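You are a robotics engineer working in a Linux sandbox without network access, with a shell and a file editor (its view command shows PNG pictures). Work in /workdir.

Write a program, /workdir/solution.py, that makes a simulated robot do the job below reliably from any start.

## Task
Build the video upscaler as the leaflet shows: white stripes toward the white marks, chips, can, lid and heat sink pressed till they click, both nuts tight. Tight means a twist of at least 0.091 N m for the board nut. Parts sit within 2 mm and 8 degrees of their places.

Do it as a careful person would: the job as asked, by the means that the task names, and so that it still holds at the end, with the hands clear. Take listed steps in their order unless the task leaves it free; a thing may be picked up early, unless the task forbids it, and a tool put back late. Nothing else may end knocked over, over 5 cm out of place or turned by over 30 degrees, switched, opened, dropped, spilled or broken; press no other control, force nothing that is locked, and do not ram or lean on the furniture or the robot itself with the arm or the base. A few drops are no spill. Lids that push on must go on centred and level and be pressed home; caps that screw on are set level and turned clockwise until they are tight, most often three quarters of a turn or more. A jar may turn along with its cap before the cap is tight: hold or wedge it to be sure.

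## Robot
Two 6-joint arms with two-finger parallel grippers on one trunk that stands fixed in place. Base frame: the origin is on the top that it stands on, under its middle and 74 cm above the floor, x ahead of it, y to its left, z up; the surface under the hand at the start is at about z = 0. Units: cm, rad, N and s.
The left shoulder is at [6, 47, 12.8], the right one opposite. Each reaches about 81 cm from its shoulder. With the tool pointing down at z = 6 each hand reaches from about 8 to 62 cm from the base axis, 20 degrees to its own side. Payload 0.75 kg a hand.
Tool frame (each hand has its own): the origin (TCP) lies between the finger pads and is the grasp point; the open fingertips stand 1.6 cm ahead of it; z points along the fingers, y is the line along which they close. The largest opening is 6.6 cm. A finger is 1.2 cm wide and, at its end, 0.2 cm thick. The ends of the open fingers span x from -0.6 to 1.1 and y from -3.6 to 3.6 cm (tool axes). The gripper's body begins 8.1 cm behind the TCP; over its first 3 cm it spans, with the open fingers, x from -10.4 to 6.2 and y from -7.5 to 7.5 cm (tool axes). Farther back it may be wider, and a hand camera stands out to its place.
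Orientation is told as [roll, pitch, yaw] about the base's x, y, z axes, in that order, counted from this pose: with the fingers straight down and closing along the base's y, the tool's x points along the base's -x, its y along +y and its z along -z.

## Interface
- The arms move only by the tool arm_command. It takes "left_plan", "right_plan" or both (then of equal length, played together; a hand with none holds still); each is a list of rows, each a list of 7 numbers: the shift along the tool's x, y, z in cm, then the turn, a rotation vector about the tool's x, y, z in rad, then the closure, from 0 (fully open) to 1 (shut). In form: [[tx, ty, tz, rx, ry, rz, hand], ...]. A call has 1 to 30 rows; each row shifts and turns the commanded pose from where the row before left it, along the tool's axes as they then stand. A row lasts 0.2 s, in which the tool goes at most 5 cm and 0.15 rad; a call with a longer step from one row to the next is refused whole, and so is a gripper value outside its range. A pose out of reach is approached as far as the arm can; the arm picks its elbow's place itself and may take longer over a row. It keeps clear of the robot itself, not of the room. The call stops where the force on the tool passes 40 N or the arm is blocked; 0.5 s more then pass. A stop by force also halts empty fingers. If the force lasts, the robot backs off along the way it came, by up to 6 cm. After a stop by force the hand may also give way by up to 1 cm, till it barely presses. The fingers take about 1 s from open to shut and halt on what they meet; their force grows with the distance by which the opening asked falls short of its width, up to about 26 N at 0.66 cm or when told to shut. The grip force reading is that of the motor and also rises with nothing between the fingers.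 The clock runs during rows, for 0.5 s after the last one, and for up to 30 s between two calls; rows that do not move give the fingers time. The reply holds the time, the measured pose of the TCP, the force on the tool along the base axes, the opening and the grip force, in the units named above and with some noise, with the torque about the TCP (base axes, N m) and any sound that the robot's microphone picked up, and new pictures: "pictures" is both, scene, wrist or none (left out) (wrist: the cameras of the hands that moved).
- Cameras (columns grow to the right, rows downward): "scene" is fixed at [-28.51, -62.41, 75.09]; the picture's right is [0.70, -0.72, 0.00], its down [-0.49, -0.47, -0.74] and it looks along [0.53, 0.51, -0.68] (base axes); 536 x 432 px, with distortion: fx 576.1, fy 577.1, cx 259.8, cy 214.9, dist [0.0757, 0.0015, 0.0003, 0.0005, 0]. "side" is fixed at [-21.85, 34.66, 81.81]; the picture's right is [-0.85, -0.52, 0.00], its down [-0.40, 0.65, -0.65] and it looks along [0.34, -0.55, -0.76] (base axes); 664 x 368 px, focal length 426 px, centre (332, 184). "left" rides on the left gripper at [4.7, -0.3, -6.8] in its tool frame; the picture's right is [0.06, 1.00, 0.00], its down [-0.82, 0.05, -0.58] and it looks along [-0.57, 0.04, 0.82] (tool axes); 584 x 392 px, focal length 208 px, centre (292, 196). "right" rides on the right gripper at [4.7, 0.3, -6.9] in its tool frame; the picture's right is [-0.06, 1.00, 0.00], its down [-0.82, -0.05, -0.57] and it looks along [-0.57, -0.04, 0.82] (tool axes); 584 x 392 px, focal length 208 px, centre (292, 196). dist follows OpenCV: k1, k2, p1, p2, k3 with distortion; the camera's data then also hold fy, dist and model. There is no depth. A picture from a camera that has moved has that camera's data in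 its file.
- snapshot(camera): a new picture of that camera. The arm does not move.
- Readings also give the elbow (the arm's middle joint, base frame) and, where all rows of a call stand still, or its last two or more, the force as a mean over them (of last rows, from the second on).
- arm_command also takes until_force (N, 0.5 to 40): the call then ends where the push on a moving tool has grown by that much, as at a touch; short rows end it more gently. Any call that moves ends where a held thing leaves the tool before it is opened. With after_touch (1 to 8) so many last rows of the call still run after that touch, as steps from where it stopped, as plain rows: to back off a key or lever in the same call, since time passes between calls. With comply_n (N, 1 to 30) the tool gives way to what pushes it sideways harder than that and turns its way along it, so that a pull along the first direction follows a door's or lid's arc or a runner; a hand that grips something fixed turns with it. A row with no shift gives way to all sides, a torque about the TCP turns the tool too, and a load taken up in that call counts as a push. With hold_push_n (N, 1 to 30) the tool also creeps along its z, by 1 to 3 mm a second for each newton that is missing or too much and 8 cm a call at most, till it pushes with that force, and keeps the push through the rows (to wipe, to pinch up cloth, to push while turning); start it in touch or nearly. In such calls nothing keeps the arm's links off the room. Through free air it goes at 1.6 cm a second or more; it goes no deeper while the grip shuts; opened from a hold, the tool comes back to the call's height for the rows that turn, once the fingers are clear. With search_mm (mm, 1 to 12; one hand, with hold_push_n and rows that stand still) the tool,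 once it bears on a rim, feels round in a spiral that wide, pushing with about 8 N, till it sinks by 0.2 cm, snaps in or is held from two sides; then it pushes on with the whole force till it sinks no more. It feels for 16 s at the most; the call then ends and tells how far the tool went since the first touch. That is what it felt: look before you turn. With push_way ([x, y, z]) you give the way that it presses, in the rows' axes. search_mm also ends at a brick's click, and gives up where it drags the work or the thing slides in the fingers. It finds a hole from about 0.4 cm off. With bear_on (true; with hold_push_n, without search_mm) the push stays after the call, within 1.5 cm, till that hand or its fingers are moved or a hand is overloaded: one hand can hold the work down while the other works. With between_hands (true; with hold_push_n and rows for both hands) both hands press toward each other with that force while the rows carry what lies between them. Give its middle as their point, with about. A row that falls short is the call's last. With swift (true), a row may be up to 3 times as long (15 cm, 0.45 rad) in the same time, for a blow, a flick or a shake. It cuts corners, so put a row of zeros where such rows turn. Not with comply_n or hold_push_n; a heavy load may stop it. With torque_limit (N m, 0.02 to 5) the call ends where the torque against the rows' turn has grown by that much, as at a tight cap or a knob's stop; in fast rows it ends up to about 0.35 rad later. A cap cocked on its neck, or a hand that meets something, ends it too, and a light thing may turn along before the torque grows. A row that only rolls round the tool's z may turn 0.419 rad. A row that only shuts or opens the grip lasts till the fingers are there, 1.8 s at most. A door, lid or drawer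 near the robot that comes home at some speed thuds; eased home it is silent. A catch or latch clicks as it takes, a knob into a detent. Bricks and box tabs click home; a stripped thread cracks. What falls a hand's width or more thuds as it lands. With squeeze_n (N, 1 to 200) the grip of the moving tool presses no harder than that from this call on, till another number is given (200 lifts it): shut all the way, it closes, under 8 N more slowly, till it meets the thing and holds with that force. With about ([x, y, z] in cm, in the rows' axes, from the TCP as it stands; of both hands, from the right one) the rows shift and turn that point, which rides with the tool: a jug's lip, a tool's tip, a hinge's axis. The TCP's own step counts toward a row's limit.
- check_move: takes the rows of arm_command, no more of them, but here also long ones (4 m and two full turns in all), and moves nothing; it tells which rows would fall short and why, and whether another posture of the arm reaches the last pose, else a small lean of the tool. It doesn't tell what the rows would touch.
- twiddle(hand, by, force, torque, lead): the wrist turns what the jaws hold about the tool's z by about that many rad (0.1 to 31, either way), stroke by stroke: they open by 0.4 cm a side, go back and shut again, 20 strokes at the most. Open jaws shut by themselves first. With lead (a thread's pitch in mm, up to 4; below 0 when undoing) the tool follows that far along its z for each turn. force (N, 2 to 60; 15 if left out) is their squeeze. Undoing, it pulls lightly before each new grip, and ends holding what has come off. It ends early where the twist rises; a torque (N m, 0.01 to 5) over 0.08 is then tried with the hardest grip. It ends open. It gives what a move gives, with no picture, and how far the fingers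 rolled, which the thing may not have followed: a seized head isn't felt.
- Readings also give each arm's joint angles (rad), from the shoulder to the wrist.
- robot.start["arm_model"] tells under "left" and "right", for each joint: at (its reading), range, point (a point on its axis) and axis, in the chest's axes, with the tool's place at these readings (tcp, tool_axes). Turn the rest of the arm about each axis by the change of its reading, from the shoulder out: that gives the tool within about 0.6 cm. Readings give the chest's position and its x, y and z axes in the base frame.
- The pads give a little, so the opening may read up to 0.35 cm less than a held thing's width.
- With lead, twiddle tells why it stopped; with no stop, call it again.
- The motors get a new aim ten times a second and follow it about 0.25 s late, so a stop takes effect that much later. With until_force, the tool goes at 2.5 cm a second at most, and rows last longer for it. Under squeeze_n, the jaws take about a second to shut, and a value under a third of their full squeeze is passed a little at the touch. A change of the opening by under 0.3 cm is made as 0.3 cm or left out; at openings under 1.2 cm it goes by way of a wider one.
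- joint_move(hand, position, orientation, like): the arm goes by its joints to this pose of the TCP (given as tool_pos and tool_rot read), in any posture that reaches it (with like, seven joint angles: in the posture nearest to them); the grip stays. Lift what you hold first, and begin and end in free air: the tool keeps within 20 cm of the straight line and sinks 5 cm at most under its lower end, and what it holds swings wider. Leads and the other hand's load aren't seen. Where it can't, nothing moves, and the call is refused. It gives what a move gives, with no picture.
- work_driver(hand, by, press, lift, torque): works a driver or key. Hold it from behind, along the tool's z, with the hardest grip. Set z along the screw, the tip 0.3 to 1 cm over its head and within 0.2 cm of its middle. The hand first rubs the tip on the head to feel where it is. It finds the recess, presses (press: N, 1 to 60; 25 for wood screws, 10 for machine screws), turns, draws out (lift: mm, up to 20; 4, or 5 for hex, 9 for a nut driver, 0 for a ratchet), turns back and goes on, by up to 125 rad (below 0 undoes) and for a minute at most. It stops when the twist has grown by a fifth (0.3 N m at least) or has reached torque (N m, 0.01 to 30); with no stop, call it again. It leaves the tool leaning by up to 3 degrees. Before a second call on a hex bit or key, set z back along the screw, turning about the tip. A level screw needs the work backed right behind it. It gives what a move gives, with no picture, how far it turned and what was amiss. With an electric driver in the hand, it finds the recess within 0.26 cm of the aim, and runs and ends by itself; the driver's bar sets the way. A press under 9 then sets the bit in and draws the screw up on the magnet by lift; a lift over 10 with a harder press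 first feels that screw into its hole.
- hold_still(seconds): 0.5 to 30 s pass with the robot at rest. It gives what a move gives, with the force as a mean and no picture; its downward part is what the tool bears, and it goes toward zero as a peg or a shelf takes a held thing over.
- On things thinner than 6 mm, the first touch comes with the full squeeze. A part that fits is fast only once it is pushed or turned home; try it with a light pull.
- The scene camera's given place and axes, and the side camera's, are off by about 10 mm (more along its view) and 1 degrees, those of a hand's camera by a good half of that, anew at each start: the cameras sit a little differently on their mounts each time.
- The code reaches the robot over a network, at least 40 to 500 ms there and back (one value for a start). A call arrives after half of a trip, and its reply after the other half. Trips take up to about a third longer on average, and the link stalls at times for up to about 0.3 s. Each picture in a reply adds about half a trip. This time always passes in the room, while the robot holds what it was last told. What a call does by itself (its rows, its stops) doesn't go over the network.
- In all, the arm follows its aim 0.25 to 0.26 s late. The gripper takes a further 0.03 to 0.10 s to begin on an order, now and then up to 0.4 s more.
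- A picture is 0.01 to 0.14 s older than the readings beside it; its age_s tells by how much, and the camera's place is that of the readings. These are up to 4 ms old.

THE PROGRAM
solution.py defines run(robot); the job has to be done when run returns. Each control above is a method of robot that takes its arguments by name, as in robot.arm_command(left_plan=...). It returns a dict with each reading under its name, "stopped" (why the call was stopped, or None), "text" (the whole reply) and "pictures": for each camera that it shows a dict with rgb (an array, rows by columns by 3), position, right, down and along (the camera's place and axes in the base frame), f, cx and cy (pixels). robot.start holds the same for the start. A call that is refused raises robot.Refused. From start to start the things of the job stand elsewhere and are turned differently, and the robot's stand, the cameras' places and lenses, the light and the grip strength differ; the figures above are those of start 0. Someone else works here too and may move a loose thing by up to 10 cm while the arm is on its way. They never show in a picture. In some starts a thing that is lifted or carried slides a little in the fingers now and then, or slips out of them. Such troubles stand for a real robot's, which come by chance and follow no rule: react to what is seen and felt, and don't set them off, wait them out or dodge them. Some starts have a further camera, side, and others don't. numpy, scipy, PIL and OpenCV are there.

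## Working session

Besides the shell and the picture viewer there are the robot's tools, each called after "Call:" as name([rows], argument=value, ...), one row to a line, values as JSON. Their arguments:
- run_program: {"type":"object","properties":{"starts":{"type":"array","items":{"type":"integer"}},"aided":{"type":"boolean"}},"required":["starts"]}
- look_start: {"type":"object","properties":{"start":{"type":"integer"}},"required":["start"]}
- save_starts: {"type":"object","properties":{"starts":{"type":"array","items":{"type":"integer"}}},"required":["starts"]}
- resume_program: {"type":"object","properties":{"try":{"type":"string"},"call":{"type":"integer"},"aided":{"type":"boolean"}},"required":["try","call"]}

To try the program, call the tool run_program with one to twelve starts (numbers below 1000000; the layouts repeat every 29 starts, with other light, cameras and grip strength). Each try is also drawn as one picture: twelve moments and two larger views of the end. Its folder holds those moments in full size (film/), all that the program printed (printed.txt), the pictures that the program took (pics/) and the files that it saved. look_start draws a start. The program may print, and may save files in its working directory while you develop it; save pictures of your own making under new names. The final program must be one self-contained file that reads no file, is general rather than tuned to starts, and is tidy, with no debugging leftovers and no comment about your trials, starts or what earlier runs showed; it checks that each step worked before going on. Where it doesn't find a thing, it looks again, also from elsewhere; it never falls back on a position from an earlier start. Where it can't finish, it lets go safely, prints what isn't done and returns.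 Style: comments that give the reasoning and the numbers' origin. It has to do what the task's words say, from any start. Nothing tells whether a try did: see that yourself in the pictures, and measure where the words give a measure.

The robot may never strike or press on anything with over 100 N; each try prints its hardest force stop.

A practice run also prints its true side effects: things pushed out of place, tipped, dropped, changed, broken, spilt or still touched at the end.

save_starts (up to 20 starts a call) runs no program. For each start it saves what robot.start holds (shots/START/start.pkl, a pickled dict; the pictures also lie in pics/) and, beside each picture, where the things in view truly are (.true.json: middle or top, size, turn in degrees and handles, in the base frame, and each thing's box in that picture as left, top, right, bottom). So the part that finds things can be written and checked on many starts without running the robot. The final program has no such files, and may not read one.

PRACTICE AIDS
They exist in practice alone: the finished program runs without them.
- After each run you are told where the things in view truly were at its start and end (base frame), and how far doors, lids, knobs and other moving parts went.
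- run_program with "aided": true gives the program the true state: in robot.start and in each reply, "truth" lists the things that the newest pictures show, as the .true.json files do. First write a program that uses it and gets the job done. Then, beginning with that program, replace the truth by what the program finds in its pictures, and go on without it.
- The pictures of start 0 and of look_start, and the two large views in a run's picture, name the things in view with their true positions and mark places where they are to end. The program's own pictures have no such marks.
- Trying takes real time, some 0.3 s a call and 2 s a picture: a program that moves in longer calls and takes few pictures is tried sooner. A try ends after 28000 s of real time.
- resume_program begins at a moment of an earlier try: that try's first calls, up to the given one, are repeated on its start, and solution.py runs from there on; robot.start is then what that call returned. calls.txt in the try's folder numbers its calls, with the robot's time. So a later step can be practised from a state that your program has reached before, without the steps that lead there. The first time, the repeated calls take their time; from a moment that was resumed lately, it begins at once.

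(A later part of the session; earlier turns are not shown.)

```bash
cd /workdir && cp dev/final_040.py solution.py && sed -n 1,420p solution.py
```

```text
"""Builds the video upscaler with the right arm and its hand camera.

The arm's readings are off by millimetres and degrees, while a part only enters its seat within
about a millimetre. So all places are measured with the hand camera, from close by:

1. The board's solder pads serve as a calibration target. Seen from several postures, they give
   the joints' offsets and the camera's mount.
2. Each part, in the leaflet's order, is searched for, measured from two places, taken, and
   measured once more in the fingers.
3. From over the seat the board is measured again, so that what is still off cancels, and the part
   is lowered in small steps till it has entered.
4. Chips, can, lid and heat sink are pressed till they click; the nuts are turned till they bear
   more than the twist asked for.

A step that fails its check raises Trouble and is tried again. Units: cm, rad, N and N m.
"""
from dataclasses import dataclass, replace

import cv2
import numpy as np
from scipy.optimize import least_squares
from scipy.spatial.transform import Rotation
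from scipy.special import expit

# ------------------------------------------------------------------------------------ geometry
# A pose is a 4 x 4 matrix; a twist is (shift in cm, rotation vector in rad).


def pose(place=(0, 0, 0), turn=(0, 0, 0)):
    m = np.eye(4)
    m[:3, :3] = cv2.Rodrigues(np.array(turn, float))[0]
    m[:3, 3] = place
    return m


def from_twist(v):
    return pose(v[:3], v[3:6])


def to_twist(m):
    return np.r_[m[:3, 3], Rotation.from_matrix(m[:3, :3]).as_rotvec()]


def inverse(m):
    out = np.eye(4)
    out[:3, :3] = m[:3, :3].T
    out[:3, 3] = -m[:3, :3].T @ m[:3, 3]
    return out


def carry(m, points):
    """Points given in a pose's frame, in the frame that the pose is given in."""
    return np.asarray(points, float) @ m[:3, :3].T + m[:3, 3]


def level(x, y, z, yaw=0.0):
    """A pose that is only turned about the upright."""
    return pose((x, y, z), (0, 0, yaw))


def yaw_of(m):
    return np.arctan2(m[1, 0], m[0, 0])


def apart(a, b):
    """How far apart two poses are, seen from above."""
    return np.linalg.norm(a[:2, 3] - b[:2, 3])


def shifted(m, by):
    """The pose moved along the base axes."""
    return pose(by) @ m


def moved(m, twist):
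    """The pose moved, and turned on the spot, by a twist along the base axes."""
    out = pose(turn=twist[3:]) @ m
    out[:3, 3] = m[:3, 3] + twist[:3]
    return out


def gap_between(target, now):
    """The twist, along the base axes, that takes one pose to another."""
    turn = Rotation.from_matrix(target[:3, :3] @ now[:3, :3].T).as_rotvec()
    return np.r_[target[:3, 3] - now[:3, 3], turn]


DOWN = pose(turn=(0, np.pi, 0))  # the tool's axes at roll = pitch = yaw = 0


def read_pose(reply, side):
    m = pose(reply[side + "_tool_pos"])
    m[:3, :3] = Rotation.from_euler("xyz", reply[side + "_tool_rot"]).as_matrix() @ DOWN[:3, :3]
    return m


class Chain:
    """Kinematics of one arm, from the robot's own model of it."""

    JOINTS = [0, 1, 3, 4, 5, 6]  # the third of the seven readings is a dummy

    def __init__(self, start, side):
        model, chest = start["arm_model"][side], np.array(start["chest position"])
        self.at = np.array(model["at"])[self.JOINTS]
        self.limits = np.array(model["range"])[self.JOINTS]
        self.points = np.array(model["point"])[self.JOINTS] + chest
        axes = np.array(model["axis"])[self.JOINTS]
        self.axes = axes / np.linalg.norm(axes, axis=1, keepdims=True)
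        self.tool = pose(model["tcp"] + chest)
        self.tool[:3, :3] = Rotation.from_matrix(np.transpose(model["tool_axes"])).as_matrix()

    def links(self, q):
        """How each link has moved from where the model shows it."""
        out = [np.eye(4)]
        for axis, point, angle in zip(self.axes, self.points, q - self.at):
            step = pose(turn=axis * angle)
            step[:3, 3] = point - step[:3, :3] @ point
            out.append(out[-1] @ step)
        return out

    def forward(self, q):
        return self.links(q)[-1] @ self.tool

    def jacobian(self, q):
        links = self.links(q)
        tcp = (links[-1] @ self.tool)[:3, 3]
        axes = np.array([m[:3, :3] @ a for m, a in zip(links, self.axes)])
        points = np.array([carry(m, p) for m, p in zip(links, self.points)])
        return np.r_[np.cross(axes, tcp - points).T, axes.T]

    def solve(self, target, q):
        """The joint angles near q that give the pose, or None where it is out of reach."""
        q = np.array(q, float)
        for _ in range(40):
            step = np.linalg.solve(self.jacobian(q), gap_between(target, self.forward(q)))
            size = np.abs(step).max()
            if size < 1e-6:
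                return q
            q += step * min(1.0, 0.3 / size)  # short steps keep to the same posture
        return None


# -------------------------------------------------------------------------------------- seeing
LENS = np.array([207.8, 291.5, 195.5])  # focal length and centre in px; Arm.look keeps them current


def project(to_camera, points):
    p = carry(to_camera, points)
    return LENS[1:] + LENS[0] * p[..., :2] / np.maximum(p[..., 2:], 0.5)


def sample(image, pixels):
    pixels = pixels.astype(np.float32)
    return cv2.remap(image, pixels[..., 0], pixels[..., 1], cv2.INTER_CUBIC,
                     borderMode=cv2.BORDER_REPLICATE)


def inside(image, pixels, margin=2):
    size = np.array(image.shape[1::-1])
    return np.all((pixels >= margin) & (pixels < size - 1 - margin), axis=-1)


def peak_offset(a, b, c):
    """Where the parabola through three equally spaced values has its top."""
    return 0.5 * (a - c) / np.minimum(a - 2 * b + c, -1e-9)


def fit_pose(camera, guess, prior, spread, points, pixels, normals, scale):
    """The pose that puts each model point on its line (pixel, normal) in the picture.

    The fit is robust beyond `scale` px, and is held to the pose `prior` by `spread`, one
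    standard deviation for each part of the twist. Returns it with the misses in px.
    """
    view = inverse(camera)

    def misses(v):
        return np.sum((project(view @ prior @ from_twist(v), points) - pixels) * normals, axis=1)

    v = to_twist(inverse(prior) @ guess)
    for _ in range(6):
        miss = misses(v)
        jac = np.array([(misses(v + d) - miss) / 1e-5 for d in np.eye(6) * 1e-5]).T
        weight = 1 / (scale ** 2 + miss ** 2)
        hold = 1 / np.square(spread)
        v = v - np.linalg.solve((jac.T * weight) @ jac + np.diag(hold),
                                (jac.T * weight) @ miss + hold * v)
    return prior @ from_twist(v), misses(v)


def edge(a, b, outward, step=0.1, trim=0.1):
    """Points along a straight edge, each with the edge's way and its outward side (n x 3 x 3)."""
    a, b = np.array(a, float), np.array(b, float)
    length = np.linalg.norm(b - a)
    along, count = (b - a) / length, max(1, int((length - 2 * trim) / step) + 1)
    return np.array([[(a + b) / 2 + s * along, along, outward]
                     for s in (np.arange(count) - (count - 1) / 2) * step])


def outline(corners, z=0.0, step=0.1, trim=0.1):
    """The edges of a level polygon that runs anticlockwise."""
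    sides = []
    for a, b in zip(corners, np.roll(corners, -1, axis=0)):
        outward = np.array([b[1] - a[1], a[0] - b[0], 0]) / np.linalg.norm(b - a)
        sides.append(edge((*a, z), (*b, z), outward, step, trim))
    return np.concatenate(sides)


def box(x0, x1, y0, y1):
    return np.array([(x0, y0), (x1, y0), (x1, y1), (x0, y1)], float)


def ring(x, y, radius, count):
    """A polygon whose sides touch a circle."""
    angles = 2 * np.pi * (np.arange(count) + 0.5) / count
    return [x, y] + radius / np.cos(np.pi / count) * np.c_[np.cos(angles), np.sin(angles)]


def find_edges(channel, to_camera, edges, reach):
    """For each model edge, the steepest outward fall of a channel within `reach` px.

    Returns the pixels, the edges' normals in the picture and the slopes found.
    """
    at = project(to_camera, edges[:, 0])
    along, outward = (project(to_camera, edges[:, 0] + 0.01 * edges[:, k]) - at for k in (1, 2))
    along /= np.linalg.norm(along, axis=1, keepdims=True) + 1e-12
    normal = along[:, ::-1] * [1, -1]
    normal *= np.sign(np.sum(normal * outward, axis=1, keepdims=True))
    steps = np.arange(-reach - 1, reach + 1.01, 0.5)
    line = at[:, None] + steps[:, None] * normal[:, None]
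    profile = sum(sample(channel, line + k * along[:, None]) for k in (-1, 0, 1)) / 3
    fall = profile[:, :-2] - profile[:, 2:]
    rows, best = np.arange(len(at)), fall[:, 1:-1].argmax(axis=1) + 1
    a, b, c = (fall[rows, best + k] for k in (-1, 0, 1))
    good = (b >= a) & (b >= c) & inside(channel, at)
    shift = steps[best + 1] + 0.5 * np.clip(peak_offset(a, b, c), -1, 1)
    return at + shift[:, None] * normal, normal, b * good


# The board's frame: origin at the middle of the printed board's top, x away from the white marks.
# Its figures are measured in close pictures of the board.
BOARD_TOP = 1.4  # cm above the bench
BOARD_EDGE = box(-9.2, 9.2, -6.2, 6.2)
# What covers the blue print: three chip sockets, the can's socket, the fence and the header.
BOARD_COVERED = [box(-8.2, -2.3, 3.0, 5.0), box(-8.4, -4.5, -1.0, 1.0), box(-8.4, -4.5, -5.0, -3.0),
                 box(-1.9, 0.7, -4.9, -3.5), box(-1.9, 1.5, -1.6, 1.2), box(6.4, 7.2, -1.3, 1.3)]
# The print's free-standing solder pads: x, y and the number of dots, which stand in a row along y.
PADS = np.array([
    (-8.74, -1.12, 2), (-8.73, 3.26, 1), (-8.22, -1.47, 2), (-8.10, 1.94, 3), (-8.03, 1.40, 1),
    (-7.39, 2.28, 3), (-6.55, -1.45, 2), (-5.42, 1.61, 2), (-4.82, 2.68, 2), (-4.22, -5.67, 1),
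    (-4.18, 2.59, 3), (-3.93, -4.28, 3), (-3.88, 1.76, 3), (-3.48, -5.89, 1), (-3.22, 1.86, 2),
    (-2.71, 2.35, 3), (-2.66, -4.17, 2), (-2.44, -0.27, 2), (-2.21, 5.30, 3), (-2.12, -5.88, 1),
    (-2.04, 2.63, 2), (-1.60, -2.85, 1), (-1.51, 2.71, 3), (-1.01, 2.85, 1), (-0.62, -2.22, 3),
    (0.20, -2.61, 1), (0.34, 5.89, 1), (0.38, 3.55, 3), (0.76, -2.01, 2), (1.24, -3.55, 2),
    (1.27, 4.98, 2), (1.41, -4.63, 2), (1.56, -2.93, 3), (1.73, 2.64, 3), (1.76, 0.16, 2),
    (1.79, -1.57, 2), (2.02, -2.29, 2), (2.12, 1.38, 2), (2.12, -4.47, 3), (2.19, -0.22, 2),
    (2.29, 3.45, 1), (2.37, -2.64, 1), (2.55, 5.89, 1), (2.56, 2.99, 3), (2.79, -4.42, 1),
    (2.95, 2.27, 3), (2.99, -2.44, 2), (3.61, 5.80, 1), (3.83, 2.85, 3), (4.00, 3.69, 2),
    (4.48, -3.58, 3), (5.27, 3.87, 3), (5.28, -1.73, 1), (5.49, -3.31, 1), (5.99, 4.90, 1),
    (6.31, 1.64, 2), (6.32, 2.68, 2), (6.34, -1.84, 2), (6.48, 3.24, 2), (7.00, -3.42, 3),
    (7.13, -1.98, 3), (7.54, -4.56, 3), (7.76, -0.93, 1), (7.83, -0.19, 1), (7.91, -1.86, 3),
    (8.06, 0.72, 2), (8.14, -0.31, 3), (8.39, -3.29, 3), (8.51, -1.65, 3), (8.75, 3.97, 3)])
PAD_POINTS = PADS * [1, 1, 0]
DOT_PITCH, DOT_SIGMA = 0.125, 0.035  # cm; a dot of 0.14 cm is taken as a Gaussian


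def blueness(rgb):
    """A ratio, so that shadows do not count: over 0.12 on the print, under it on all else."""
    r, g, b = np.moveaxis(rgb.astype(np.float32), -1, 0)
    return (b - np.maximum(r, g)) / (b + 20)


def find_pads(red, to_camera, reach):
    """Matches a drawing of each pad within `reach` px. Returns the pads found and their pixels."""
    at = project(to_camera, PAD_POINTS)
    slope = np.stack([project(to_camera, PAD_POINTS + d) - at for d in np.eye(3)[:2] * 0.01], -1)
    slope /= 0.01
    found, pixels = [], []
    for k in np.flatnonzero(inside(red, at, reach + 14)):
        count, jac = int(PADS[k, 2]), slope[k]
        blur = DOT_SIGMA ** 2 * jac @ jac.T + 0.7 ** 2 * np.eye(2)  # the lens adds 0.7 px
        dots = np.outer((np.arange(count) - (count - 1) / 2) * DOT_PITCH, jac[:, 1])
        w, h = np.minimum(12, np.ceil(np.abs(dots[0]) + 3 * np.sqrt(np.diag(blur)))).astype(int)
        u, v = np.round(at[k]).astype(int)
        grid = np.stack(np.meshgrid(np.arange(u - w, u + w + 1), np.arange(v - h, v + h + 1)), -1)
        d = grid[:, :, None] - at[k] - dots
        drawing = np.exp(-0.5 * np.sum(d @ np.linalg.inv(blur) * d, axis=-1)).sum(axis=-1)
        window = red[v - h - reach:v + h + reach + 1, u - w - reach:u + w + reach + 1]
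        score = cv2.matchTemplate(window, drawing.astype(np.float32), cv2.TM_CCOEFF_NORMED)
        j, i = np.unravel_index(score.argmax(), score.shape)
        # A best match on the window's rim is only the flank of something else.
        if score[j, i] > 0.75 and 0 < min(i, j) and max(i, j) < 2 * reach:
            fine = [peak_offset(*score[j, i - 1:i + 2]), peak_offset(*score[j - 1:j + 2, i])]
            found.append(k)
            pixels.append(at[k] + [i - reach, j - reach] + fine)
    return np.array(found, int), np.reshape(pixels, (-1, 2))


def fit_board(rgb, camera, guess, spread, reaches=(5, 2)):
    """The board's pose from its pads, with the pads that agree on it and their pixels.

    The red channel shows the pale pads best on the blue. A pad is found to about 0.2 px, so one
    that misses by three times that is a false match.
    """
    red, board = rgb[..., 0].astype(np.float32), guess
    for reach in reaches:
        found, pixels = find_pads(red, inverse(camera) @ board, reach)
        if len(found) < 6:
            return guess, found, pixels
        lines = (np.repeat(PAD_POINTS[found], 2, axis=0), np.repeat(pixels, 2, axis=0),
                 np.tile(np.eye(2), (len(found), 1)))
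        for scale in (reach / 2, 0.2):
            board, miss = fit_pose(camera, board, guess, spread, *lines, scale)
    good = np.linalg.norm(miss.reshape(-1, 2), axis=1) < 0.6
    return board, found[good], pixels[good]


def bench_grid(middle, half, z, step):
    """Points of a level square, as rows along y by columns along x."""
    ticks = np.arange(-half, half + step / 2, step)
    x, y = np.meshgrid(middle[0] + ticks, middle[1] + ticks)
    return np.stack([x, y, np.full_like(x, z)], axis=-1)


def draw(shapes, half, step, yaw):
    """A top view of filled polygons (corners, value), turned by yaw, on a grid as bench_grid's."""
    n = int(round(half / step))
    image = np.zeros((2 * n + 1, 2 * n + 1), np.float32)
    turn = level(0, 0, 0, yaw)[:2, :2]
    for corners, value in shapes:
        fixed = np.round((corners @ turn.T / step + n) * 16).astype(np.int32)
        cv2.fillConvexPoly(image, fixed, float(value), shift=4)
    return image


def search_board(rgb, camera, middle, half):
    """The board's pose with no guess but a patch of bench; the camera may be some degrees off."""
    blue, step, radius = blueness(rgb), 0.25, 13  # the radius holds the board in any turn
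    grid, n = bench_grid(middle, half + radius, BOARD_TOP, step), int(radius / step)
    pixels = project(inverse(camera), grid)
    top = (sample(blue, pixels) > 0.12) * inside(blue, pixels).astype(np.float32)
    # Blue counts for the board where its print is, and against it on the rim and the sockets.
    shapes = [(box(-10.7, 10.7, -7.7, 7.7), -1), (BOARD_EDGE, 1)]
    shapes += [(corners, -1) for corners in BOARD_COVERED]
    tries = []
    for yaw in np.radians(np.arange(0, 360, 4)):
        score = cv2.matchTemplate(top, draw(shapes, radius, step, yaw), cv2.TM_CCORR)
        j, i = np.unravel_index(score.argmax(), score.shape)
        tries.append((score[j, i], level(*grid[j + n, i + n], yaw)))
    rough = max(tries, key=lambda t: t[0])[1]
    # The outline brings the pose near enough for the pads, even with the camera 6 degrees off.
    edges, spread = outline(BOARD_EDGE, 0, 0.4, 0.6), [2, 2, 1.5, 0.1, 0.1, 0.2]
    fits = []
    for guess in (rough, rough @ level(0, 0, 0, np.pi)):  # only the pads tell the ends apart
        board = guess
        for reach in (12, 6, 3):
            pixels, normals, fall = find_edges(blue, inverse(camera) @ board, edges, reach)
            good = fall > 0.03
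            board, _ = fit_pose(camera, board, guess, spread, edges[good, 0], pixels[good],
                                normals[good], reach / 4)
        fits.append(fit_board(rgb, camera, board, spread, (4, 3, 2)))
    return max(fits, key=lambda fit: len(fit[1]))


# -------------------------------------------------------------------------------------- moving
OPENING = 6.6  # cm, the fingers wide open
TIP = 1.6  # cm from the TCP to the fingertips
MOUNT = from_twist([4.651, 0.264, -6.868, -0.468, -0.498, 1.576])  # the camera, as drawn
# The soft joints, measured as the difference between aim and reading while they move either way
# or bear on something, with the hand 50 cm from the shoulder.
STICK = np.array([0.003, 0.017, 0.008, 0.005, 0.003, 0.002])  # rad of lead that friction takes
SAG = np.array([0.0, 0.020, 0.007, 0.0, 0.002, 0.0])  # rad by which the arm's weight bends them
STIFF = np.array([150, 300, 330, 40, 120, 40])  # N m per rad
STEP = 0.13  # cm; the motors' aims ignore changes of less than a millimetre


class Trouble(Exception):
    """A step did not work; it may be tried again."""


class Arm:
    """One arm. Poses given to it are true ones: it allows for the joints' offsets."""

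    def __init__(self, robot, side):
        self.robot, self.side = robot, side
        self.chain = Chain(robot.start, side)
        self.offsets, self.mount = np.zeros(6), MOUNT
        self.closure = 0.0
        self.clicks = 0
        self.take(robot.start)
        self.aim = self.chain.forward(self.q)

    def take(self, reply):
        """Notes a reply's readings. The pose is told more finely than the joint angles."""
        self.reply = reply
        coarse = np.array(reply[self.side + "_joint angles"])[Chain.JOINTS]
        fine = self.chain.solve(read_pose(reply, self.side), coarse)
        self.q = coarse if fine is None else fine
        self.clicks += "snap" in str(reply.get("heard"))
        self.gap = reply[self.side + "_finger_gap"]
        self.force = np.array(reply.get(self.side + "_mean force", reply[self.side + "_ft_force"]))
        # About the hand's own axis, only the last joint's friction shows in the torque.
        self.torque = -read_pose(reply, self.side)[:3, 2] @ reply[self.side + "_moment"]
        return reply

    @property
    def tool(self):
        return self.chain.forward(self.q + self.offsets)

    @property
    def camera(self):
        return self.tool @ self.mount

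    def joints_for(self, target, near=None):
        q = self.chain.solve(target, (self.q if near is None else near) + self.offsets)
        if q is None or np.any(np.clip(q - self.offsets, *self.chain.limits.T) != q - self.offsets):
            raise Trouble("a pose is out of reach")
        return q - self.offsets

    def rows(self, *aims, pace=4.5):
        """Rows that lead from the present aim through others; the robot allows 5 cm, 0.15 rad."""
```

```bash
cd /workdir && cmp solution.py dev/final_040.py && echo "solution = final_040" && sed -n 420,880p solution.py
```

```text
solution = final_040
        """Rows that lead from the present aim through others; the robot allows 5 cm, 0.15 rad."""
        rows = []
        for start, aim in zip((self.aim, *aims), aims):
            turn = to_twist(inverse(start) @ aim)[3:]
            shift = aim[:3, 3] - start[:3, 3]
            n = int(max(np.linalg.norm(shift) / pace, np.linalg.norm(turn) / 0.14)) + 1
            axes = [(start @ pose(turn=turn * k / n))[:3, :3] for k in range(n)]
            rows += [[*(a.T @ shift / n), *(turn / n), self.closure] for a in axes]
        return rows

    def play(self, rows, **options):
        """Sends rows, 30 to a call, and follows the aim. Returns False if the robot stopped."""
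        for k in range(0, len(rows), 30):
            plan = [[float(v) for v in row] for row in rows[k:k + 30]]
            self.take(self.robot.arm_command(**{self.side + "_plan": plan}, **options))
            if self.reply["stopped"]:
                self.aim = self.chain.forward(self.q)
                return False
            for row in plan:
                self.aim = self.aim @ from_twist(row)
        return True

    def rest(self, rows=1):
        return [[0, 0, 0, 0, 0, 0, self.closure]] * rows

    def aim_at(self, q, way):
        """The aim that brings the joints to q against weight and friction, moving this way."""
        reach = np.linalg.norm(self.chain.forward(q)[:2, 3] - self.chain.points[0, :2])
        grow = np.array([1, reach / 50, 1, 1, 1, 1])  # the shoulder's load grows with the reach
        return self.chain.forward(q + grow * (np.clip(way / 0.002, -1, 1) * STICK - SAG))

    def travel(self, *targets, pace=3.0, slack=2.5):
        """Goes along straight lines. Returns whether it has got within `slack` cm of the end."""
        q, aims = self.q, []
        for start, target in zip((self.tool, *targets), targets):
            twist = gap_between(target, start)
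            n = int(max(np.linalg.norm(twist[:3]) / pace, np.linalg.norm(twist[3:]) / 0.1)) + 1
            for k in range(1, n + 1):
                before, q = q, self.joints_for(moved(start, twist * k / n), q)
                if not aims:
                    aims.append(self.aim_at(before, q - before))
                aims.append(self.aim_at(q, q - before))
        if not self.play(self.rows(*aims)):
            return False
        miss = gap_between(targets[-1], self.tool)
        # A turn counts as the shift that it would give to a usual move of 22 cm.
        if max(np.linalg.norm(miss[:3]), 22 * np.linalg.norm(miss[3:])) < slack:
            return True
        self.reset_aim()  # the robot has cut rows short, so later ones would go astray
        return False

    def reset_aim(self):
        """Names the aim outright, in free air. Rows only shift it, so it is unknown at first
        and after a stop."""
        self.aim = self.aim_at(self.q, np.zeros(6))
        turn = Rotation.from_matrix(self.aim[:3, :3] @ DOWN[:3, :3]).as_euler("xyz")
        self.take(self.robot.joint_move(hand=self.side, position=self.aim[:3, 3].tolist(),
                                        orientation=turn.tolist(),
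                                        like=np.insert(self.q, 2, 0).tolist()))

    def nudge(self, twist):
        """Moves the aim slowly by a twist along the base axes."""
        return self.play(self.rows(moved(self.aim, twist), pace=0.5))

    def push(self, newtons):
        """Bears down that much harder, straight down: each joint is bent by its share."""
        jac = self.chain.jacobian(self.q)
        bend = -jac[2] / 100 * newtons / STIFF
        return self.play(self.rows(moved(self.aim, jac @ bend), pace=0.3) + self.rest(2))

    def descend(self, goal, end, touch):
        """Steps down over a pose to the height `end` above it, or till something bears the hand.

        Joints that keep moving one way follow far more finely than joints that hunt, so the hand
        is steered while it sinks. A halt only counts below the height `touch`. Returns the height.
        """
        outward = np.r_[goal[:2, 3] - self.chain.points[0, :2], 0]
        outward /= np.linalg.norm(outward)
        lag, forces = 0.0, []
        for step in range(60):
            error = gap_between(goal, self.tool)
            height = -error[2]
            if np.linalg.norm(error[:2]) > 1.5:
                raise Trouble("the hand is held off its way")
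            forces.append(self.force[2])
            # In free air friction reads as up to 6 N, and holds the hand back by up to 0.4 cm.
            borne = self.force[2] - min(np.median(forces[:5]), 6)
            if height < end + 0.05 or lag > 0.9 or (lag > 0.4 and borne > 4) or borne > 12:
                break
            # The arm gives way outward as it sticks and slips, so that error is met more gently.
            error[:3] = 0.9 * error[:3] - 0.4 * outward * (outward @ error[:3])
            error[2] = -STEP
            error[3:] *= 0.8 if step < 4 else 0.0  # the turn is settled while still well above
            if not self.nudge(error):
                break
            sunk = height - (self.tool[2, 3] - goal[2, 3])
            lag = max(0.0, lag + STEP - sunk) if height < touch else 0.0
        return self.tool[2, 3] - goal[2, 3]

    def rise(self, by, pace=0.5):
        return self.travel(shifted(self.tool, (0, 0, by)), pace=pace)

    def roll(self, angle, step, **options):
        """Turns the hand clockwise about its own axis."""
        n = int(np.ceil(abs(angle) / step))
        return self.play([[0, 0, 0, 0, 0, angle / n, self.closure]] * n, **options)

    def twist(self):
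        """The torque that holds the hand back from turning clockwise; the mean of six readings."""
        readings = []
        for _ in range(6):
            self.play(self.rest(1))
            readings.append(self.torque)
        return np.mean(readings)

    def grip(self, gap):
        """Sets the opening; 0 shuts the fingers with their full force."""
        self.closure = float(np.clip(1 - gap / OPENING, 0, 1))
        self.play(self.rest(1))

    def ease(self):
        """Takes the arm's weight off the work, so that the hand stays put when it opens."""
        self.play(self.rest(3))
        if self.force[2] > 6:
            self.push(4 - self.force[2])

    def let_go(self, gap, rise):
        self.ease()
        self.grip(min(gap, OPENING))
        self.rise(rise)

    def look(self):
        self.play(self.rest(1), pictures="wrist")
        picture = self.reply["pictures"][self.side]
        LENS[:] = picture["f"], picture["cx"] - 0.5, picture["cy"] - 0.5  # as OpenCV counts pixels
        rgb = picture["rgb"]
        return View(rgb, self.camera, behind_fingers(self, rgb.shape))


def hand_at(x, y, z, yaw, lean=0.0):
    """The tool with its fingertips' middle at a point, leaning away from its camera's side."""
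    return level(x, y, z, yaw) @ DOWN @ pose(turn=(0, -lean, 0)) @ pose((0, 0, -TIP))


def calibrate(arm, views, board):
    """Fits the joints' offsets, the camera's mount and the board's place to pads seen.

    Each view is (joint readings, pads, their pixels). Returns the board and the rms miss in px.
    """
    def unpack(x):
        return x[:6], MOUNT @ from_twist(x[6:12]), level(x[12], x[13], BOARD_TOP, x[14])

    def misses(x):
        offsets, mount, place = unpack(x)
        out = [project(inverse(arm.chain.forward(q + offsets) @ mount) @ place, PAD_POINTS[pads])
               - pixels for q, pads, pixels in views]
        return np.r_[np.concatenate(out).ravel(), x[:12] / spread]

    # The hand is off by 2 to 6 degrees and the camera by some millimetres. The first joint is
    # held, since its offset would only turn the whole scene.
    spread = np.array([0.003] + [0.05] * 5 + [1.0] * 3 + [0.05] * 3)
    x = np.r_[arm.offsets, to_twist(inverse(MOUNT) @ arm.mount), board[:2, 3], yaw_of(board)]
    fit = least_squares(misses, x, x_scale="jac")
    arm.offsets, arm.mount, board = unpack(fit.x)
    return board, np.sqrt(np.mean(fit.fun[:-12] ** 2))


def finger_edges(gap):
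    """The outline of both fingertips in the tool's frame, measured in the hand's pictures."""
    sides = []
    for s in (-1, 1):
        y = s * (gap / 2 + 0.02)
        sides += [edge((-0.19, y, TIP), (-0.39, y, -2.0), (-1, 0, 0), trim=0.3),
                  edge((-0.19, y, TIP), (0.87, y, TIP), (0, -s, 1), 0.05, 0.15),
                  edge((0.87, y + s * 0.05, TIP), (1.38, y + s * 1.24, -1.0), (1, 0, 0), trim=0.3)]
    return np.concatenate(sides)


def behind_fingers(arm, shape, margin=2):
    """The pixels that the fingers cover: their tips' outline, drawn on to the picture's rim."""
    mask = np.zeros(shape[:2], np.uint8)
    for s in (-1, 1):
        y = s * arm.gap / 2
        far, near, out, back = project(inverse(arm.mount), [
            (-0.19, y, TIP), (0.87, y, TIP), (1.38, y + s * 1.24, -1.0), (-0.39, y, -2.0)])
        bend = near + 1.5 * (out - near)
        corners = [far, near, bend, bend + (s * 300, -10), bend + (s * 300, 300),
                   far + 6 * (back - far)]
        cv2.fillPoly(mask, [np.round(corners).astype(np.int32)], 1)
    return cv2.dilate(mask, np.ones((2 * margin + 1,) * 2, np.uint8))


def square_fingers(arm, pictures):
    """Finds the last joint's offset, which only shows in how the fingers lie in the picture.

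    The fingers are grey and the bench and board are not, so they stand out in the mean colour
    strength of some pictures. Returns the share of their outline that was found.
    """
    colour = np.mean([np.ptp(rgb, axis=2) for rgb in pictures], axis=0).astype(np.float32)
    edges, hand = finger_edges(arm.gap), np.eye(4)
    for reach in (14, 8, 4, 2):
        pixels, normals, fall = find_edges(-colour, inverse(arm.mount) @ hand, edges, reach)
        good = fall > 2
        hand, miss = fit_pose(arm.mount, hand, np.eye(4), [0.1, 0.1, 0.1, 0.001, 0.001, 0.1],
                              edges[good, 0], pixels[good], normals[good], reach / 4)
    roll = yaw_of(hand)
    arm.offsets[5] += roll
    arm.mount = level(0, 0, 0, -roll) @ arm.mount
    return np.sum(np.abs(miss) < 1) / len(edges)


# --------------------------------------------------------------------------------------- parts
# A part's frame has its origin at the middle of its top, x away from the stripe, z up.


def prism(corners, top=0.0, foot=None):
    """The corners of a convex body, or with no foot of a flat patch."""
    return np.array([(x, y, z) for z in {top, top if foot is None else foot} for x, y in corners])


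def slab(half_x, half_y):
    return box(-half_x, half_x, -half_y, half_y)


def grey(rgb):
    return rgb.astype(np.float32).mean(axis=2, keepdims=True)


def colour(rgb):
    return rgb.astype(np.float32)


@dataclass
class Kind:
    """A kind of part. Lengths and shades are measured in close pictures of it, and the width
    is the opening that the fingers read on it."""
    name: str
    width: float  # where the jaws take it
    length: float  # along the jaws
    tall: float  # from its foot to its top
    stand: float  # the foam under it in the tray
    depth: float  # how far below its top the fingertips go
    symmetry: int  # how often it looks the same in a full turn; 0 if it is round
    regions: list  # each is some convex bodies of one shade, the later covering the earlier
    shades: list  # of the ground and the regions: one row for each way that light may fall
    patch: np.ndarray  # the body whose picture is searched for
    core: np.ndarray  # the body whose picture is fitted; it leaves out rims that may glint
    least: float  # the likeness from close by that other things stay under
    mark: float = 0  # the last region's least contrast (below 0: darker), about half the usual
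    grounds: tuple = ()  # the shades of the ground where it does not lie in the tray
    channel: object = grey

    def is_marked(self, contrast):
        return contrast * self.mark >= self.mark ** 2


def chip(name, half, text):
    """A black chip of some half length: its sides, its top, lines of text and the stripe."""
    top, patch = slab(half, 0.69), prism(slab(half + 0.2, 0.89), 0, -0.35)
    stripe = box(0.135 - half, 0.5 - half, -0.62, 0.62)
    regions = [[prism(top, 0, -0.35)], [prism(top)], [prism(box(*line)) for line in text],
               [prism(stripe)]]
    return Kind(name, width=1.55, length=2 * half, tall=0.65, stand=0.5, depth=0.42, symmetry=1,
                regions=regions, shades=[(130, 70, 40, 80, 210)], patch=patch, core=patch,
                least=0.7, mark=80, grounds=(65,))


LONG_CHIP = chip("long scaler chip", 2.575,
                 [(-1.45, 1.85, 0.08, 0.44), (-0.85, 1.25, -0.44, -0.08)])
FRAME_CHIP = chip("frame store chip", 1.575,
                  [(-0.85, 1.25, 0.06, 0.33), (-0.6, 1.0, -0.33, -0.06)])
# The can: its metal, which may mirror anything, the stripe, the label and the lettering.
CAN = Kind("clock can", width=1.27, length=2.0, tall=0.8, stand=0.5, depth=0.45, symmetry=1,
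           regions=[[prism(slab(1.0, 0.6))], [prism(box(-0.93, -0.55, -0.48, 0.48))],
                    [prism(box(-0.47, 0.83, -0.26, 0.26))],
                    [prism(box(-0.38, -0.05, -0.11, 0.11)), prism(box(0.07, 0.74, -0.12, 0.12))]],
           shades=[(125, metal, 205, 185, 110) for metal in (110, 150, 210)],
           patch=prism(slab(1.2, 0.8)), core=prism(slab(0.8, 0.45)),
           least=0.55, mark=-25, grounds=(75,))
# The lid is as grey as the tray, so it is known by its six holes.
LID = Kind("shield lid", width=3.0, length=3.6, tall=0.8, stand=0.0, depth=0.5, symmetry=2,
           regions=[[prism(ring(x, y, 0.1, 8)) for x in (-1, 0, 1) for y in (-0.6, 0.6)]],
           shades=[(130, 40)], patch=prism(slab(1.45, 1.1)), core=prism(slab(1.45, 1.1)),
           least=0.5, mark=-15)
# The heat sink is a black block: its sides and its top.
SINK = Kind("heat sink", width=1.3, length=2.4, tall=2.2, stand=0.0, depth=1.0, symmetry=2,
            regions=[[prism(slab(1.18, 0.67), 0, -2.2)], [prism(slab(1.18, 0.67))]],
            shades=[(130, 35, 35)], patch=prism(slab(1.4, 0.9)),
            core=prism(slab(1.4, 0.9), 0.1, -2.3), least=0.75, grounds=(75,))
# The output board is known, and taken, by its jack block with a red, a white and a yellow square.
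OUTPUT = Kind("output board", width=4.1, length=1.5, tall=1.5, stand=0.0, depth=0.9, symmetry=1,
              regions=[[prism(box(-0.55, 0.55, y - 0.45, y + 0.45))] for y in (1.38, 0, -1.38)],
              shades=[((40, 40, 40), (190, 35, 35), (200, 200, 200), (190, 150, 25))],
              patch=prism(slab(0.75, 2.0)), core=prism(slab(0.75, 2.0)), least=0.7, channel=colour)
# A brass nut: its side, its top, which may shine, and the bore.
NUT = Kind("board nut", width=1.5, length=1.5, tall=1.2, stand=0.0, depth=0.8, symmetry=0,
           regions=[[prism(ring(0, 0, 0.75, 24), 0, -1.2)], [prism(ring(0, 0, 0.74, 24))],
                    [prism(ring(0, 0, 0.26, 12))]],
           shades=[((140, 140, 140), (160, 120, 40), np.multiply((120, 90, 25), shine),
                    (70, 55, 20)) for shine in (1, 1.9)],
           patch=prism(ring(0, 0, 0.95, 16)), core=prism(ring(0, 0, 0.52, 16)),
           least=0.68, mark=-16, grounds=((50, 115, 80), (30, 50, 125)), channel=colour)


@dataclass
class View:
    rgb: np.ndarray
    camera: np.ndarray
    hidden: np.ndarray  # the pixels that the fingers cover


def top_view(view, grid, channel=colour):
    """A picture's values at a grid of points, and which of these points it shows."""
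    pixels = project(inverse(view.camera), grid)
    seen = inside(view.rgb, pixels) & (sample(view.hidden, pixels) == 0)
    return np.maximum(sample(channel(view.rgb), pixels), 0), seen


def bare_bench(views, grid):
    """Which points of a grid show the bench's green mat in some view."""
    bare = False
    for view in views:
        top, seen = top_view(view, grid)
        r, g, b = cv2.split(top)
        bare = bare | seen & (g - np.maximum(r, b) > 0.05 * (g + 20))
    return bare


def find_changes(before, after, grid):
    """The patches that differ between two scans, each point as the nearest camera sees it.

    Returns each as (weight, pose), with the pose's x along the patch.
    """
    change, nearest = np.zeros(grid.shape[:2], np.float32), np.full(grid.shape[:2], np.inf)
    for old, new in zip(before, after):
        (a, seen), (b, seen_now) = top_view(old, grid), top_view(new, grid)
        a, b = (cv2.GaussianBlur(np.log(top + 20), (0, 0), 0.6) for top in (a, b))
        seen = cv2.erode(np.uint8(seen & seen_now), None, iterations=3) > 0
        b -= np.median((b - a)[seen])  # the exposure changes from picture to picture
        distance = np.linalg.norm(grid - new.camera[:3, 3], axis=-1)
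        use = seen & (distance < nearest)
        # A shade counts as new only where no neighbouring point had it.
        change[use] = np.maximum(b - cv2.dilate(a, None), cv2.erode(a, None) - b).max(axis=2)[use]
        nearest[use] = distance[use]
    # A tenth is the pictures' grain; the cap keeps a thin glint from outweighing a whole part.
    change = cv2.GaussianBlur(np.clip(change - 0.1, 0, 0.3), (0, 0), 1.5)
    count, labels = cv2.connectedComponents(np.uint8(change > 0.05))
    patches = []
    for label in range(1, count):
        points, weights = grid[labels == label], change[labels == label]
        if len(points) > 30:  # a third of a nut
            (xx, xy), (_, yy) = np.cov(points[:, :2].T, aweights=weights)
            patches.append((weights.sum(), level(*np.average(points, 0, weights),
                                                 np.arctan2(2 * xy, xx - yy) / 2)))
    return patches


def on_any_ground(kind):
    """The kind as it may look on the bench or the board too, at the price of more false finds."""
    more = [(ground, *shades[1:]) for ground in kind.grounds for shades in kind.shades]
    return replace(kind, shades=kind.shades + more)


def correlate(layers, patterns):
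    return sum(cv2.matchTemplate(layer, pattern.astype(np.float32), cv2.TM_CCORR)
               for layer, pattern in zip(layers, patterns))


def search_part(kind, view, middle, half, yaws, step=0.1):
    """Matches drawings of the part with a top view of a level square, in each of some turns.

    Logarithms of the shades are compared, less a plane for the light; a likeness of 1 means the
    same pattern at the same contrast. Returns the best places as (likeness, pose), in order.
    """
    n = int(np.linalg.norm(kind.patch[:, :2], axis=1).max() / step) + 2
    grid = bench_grid(middle, half + n * step, middle[2], step)
    top, seen = top_view(view, grid, kind.channel)
    layers = np.array(cv2.split(np.log((cv2.GaussianBlur(top, (0, 0), 0.04 / step) + 20) / 100)))
    hull = cv2.convexHull(kind.patch[:, :2].astype(np.float32))[:, 0]
    shapes = [(body[body[:, 2] == 0, :2], k + 1) for k, bodies in enumerate(kind.regions)
              for body in bodies]
    scores = []
    for yaw in yaws:
        mask = draw([(hull, 1)], n * step, step, yaw)
        y, x = np.indices(mask.shape)
        light = np.linalg.qr(np.c_[mask.ravel(), (mask * x).ravel(), (mask * y).ravel()])[0]
        own = correlate([np.sum(layers ** 2, axis=0)], [mask])
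        for plane in light.T:
            own -= correlate([layers.sum(axis=0)], [plane.reshape(mask.shape)]) ** 2 / len(layers)
        # The drawing is made three times finer, and blurred as the camera blurs.
        labels = draw(shapes, (n + 1 / 3) * step, step / 3, yaw).astype(int)
        likeness = []
        for shades in kind.shades:
            drawing = cv2.GaussianBlur(np.array(shades, np.float32)[labels], (0, 0), 0.24 / step)
            drawing = np.log(np.array(cv2.split(drawing[1::3, 1::3])) + 20) * mask
            drawing -= (light @ (light.T @ drawing.mean(axis=0).ravel())).reshape(mask.shape)
            likeness.append(2 * correlate(layers, drawing) / (np.abs(own) + np.sum(drawing ** 2)))
        whole = correlate([np.float32(seen)], [mask]) > 0.9 * mask.sum()
        scores.append(np.max(likeness, axis=0) * whole)
    best, turn = np.max(scores, axis=0), np.argmax(scores, axis=0)
    found = []
    for _ in range(8):
        j, i = np.unravel_index(best.argmax(), best.shape)
        found.append((best[j, i], level(*grid[j + n, i + n], yaws[turn[j, i]])))
        cv2.circle(best, (int(i), int(j)), int(1.3 / step), 0.0, -1)  # no two parts lie closer
    return found


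def depth_in(body, to_camera, pixels):
    """How far each pixel lies inside the outline of a convex body, in px."""
    corners = project(to_camera, body)
    corners = corners[cv2.convexHull(corners.astype(np.float32), returnPoints=False)[:, 0]]
    along = np.roll(corners, -1, axis=0) - corners
    inward = along[:, ::-1] * [-1, 1] / (np.linalg.norm(along, axis=1, keepdims=True) + 1e-9)
    return (pixels @ inward.T - np.sum(corners * inward, axis=1)).min(axis=1)


def shares(kind, to_camera, pixels, blur):
    """A column for each region's share of each pixel, and three for a sloping ground."""
    columns = [sum(expit(1.7 * depth_in(body, to_camera, pixels) / blur) for body in bodies)
               for bodies in kind.regions]
    return np.c_[np.transpose(columns), np.ones(len(pixels)), (pixels - pixels.mean(axis=0)) / 50]


def fit_part(kind, view, guess, spread):
    """The pose at which a part's regions, each of whatever shade suits it, explain the picture.

    `spread` says how far each part of the twist may go. Returns the pose and how much lighter
    the last region is than what it covers.
    """
    spread = np.array(spread, float) * [1, 1, 1, 1, 1, kind.symmetry > 0]
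    free, v = np.flatnonzero(spread), np.zeros(6)
    to_camera, size = inverse(view.camera) @ guess, view.rgb.shape[1::-1]
    for blur in (1.6, 1.0, 1.0):  # px; the wider blur draws the fit in from farther off
        corners = project(to_camera @ from_twist(v), kind.core)
        low = np.clip(corners.min(axis=0), 0, size).astype(int)
        high = np.clip(corners.max(axis=0) + 1, 0, size).astype(int)
        pixels = np.mgrid[low[0]:high[0], low[1]:high[1]].reshape(2, -1).T
        keep = depth_in(kind.core, to_camera @ from_twist(v), pixels) > 0
        pixels = pixels[keep & (view.hidden[pixels[:, 1], pixels[:, 0]] == 0)]
        if len(pixels) < 50:
            return guess, 0.0
        # The camera's own blur is about 0.87 px.
        soft = cv2.GaussianBlur(kind.channel(view.rgb), (0, 0), np.sqrt(blur ** 2 - 0.75))
        values = soft[pixels[:, 1], pixels[:, 0]].reshape(len(pixels), -1)
        weight = np.ones((len(pixels), 1))
        for _ in range(3):
            columns = shares(kind, to_camera @ from_twist(v), pixels, blur)
            solver = np.linalg.pinv(columns * weight, 1e-4)
            shades = solver @ (values * weight)
            miss = values - columns @ shades
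            noise = 1.5 * np.median(np.abs(miss)) + 0.5
            jac = []
            for d in np.eye(6)[free] * 1e-3:
                change = shares(kind, to_camera @ from_twist(v + d), pixels, blur) - columns
                change = change @ shades * weight / 1e-3
                jac.append((change - (columns * weight) @ (solver @ change)).ravel())
            # After the blur only about one pixel in 16 is independent of its neighbours.
            jac, pull = np.array(jac) / (4 * noise), (miss * weight).ravel() / (4 * noise)
            hold = 1 / spread[free] ** 2
            v[free] += np.linalg.solve(jac @ jac.T + np.diag(hold), jac @ pull - hold * v[free])
```

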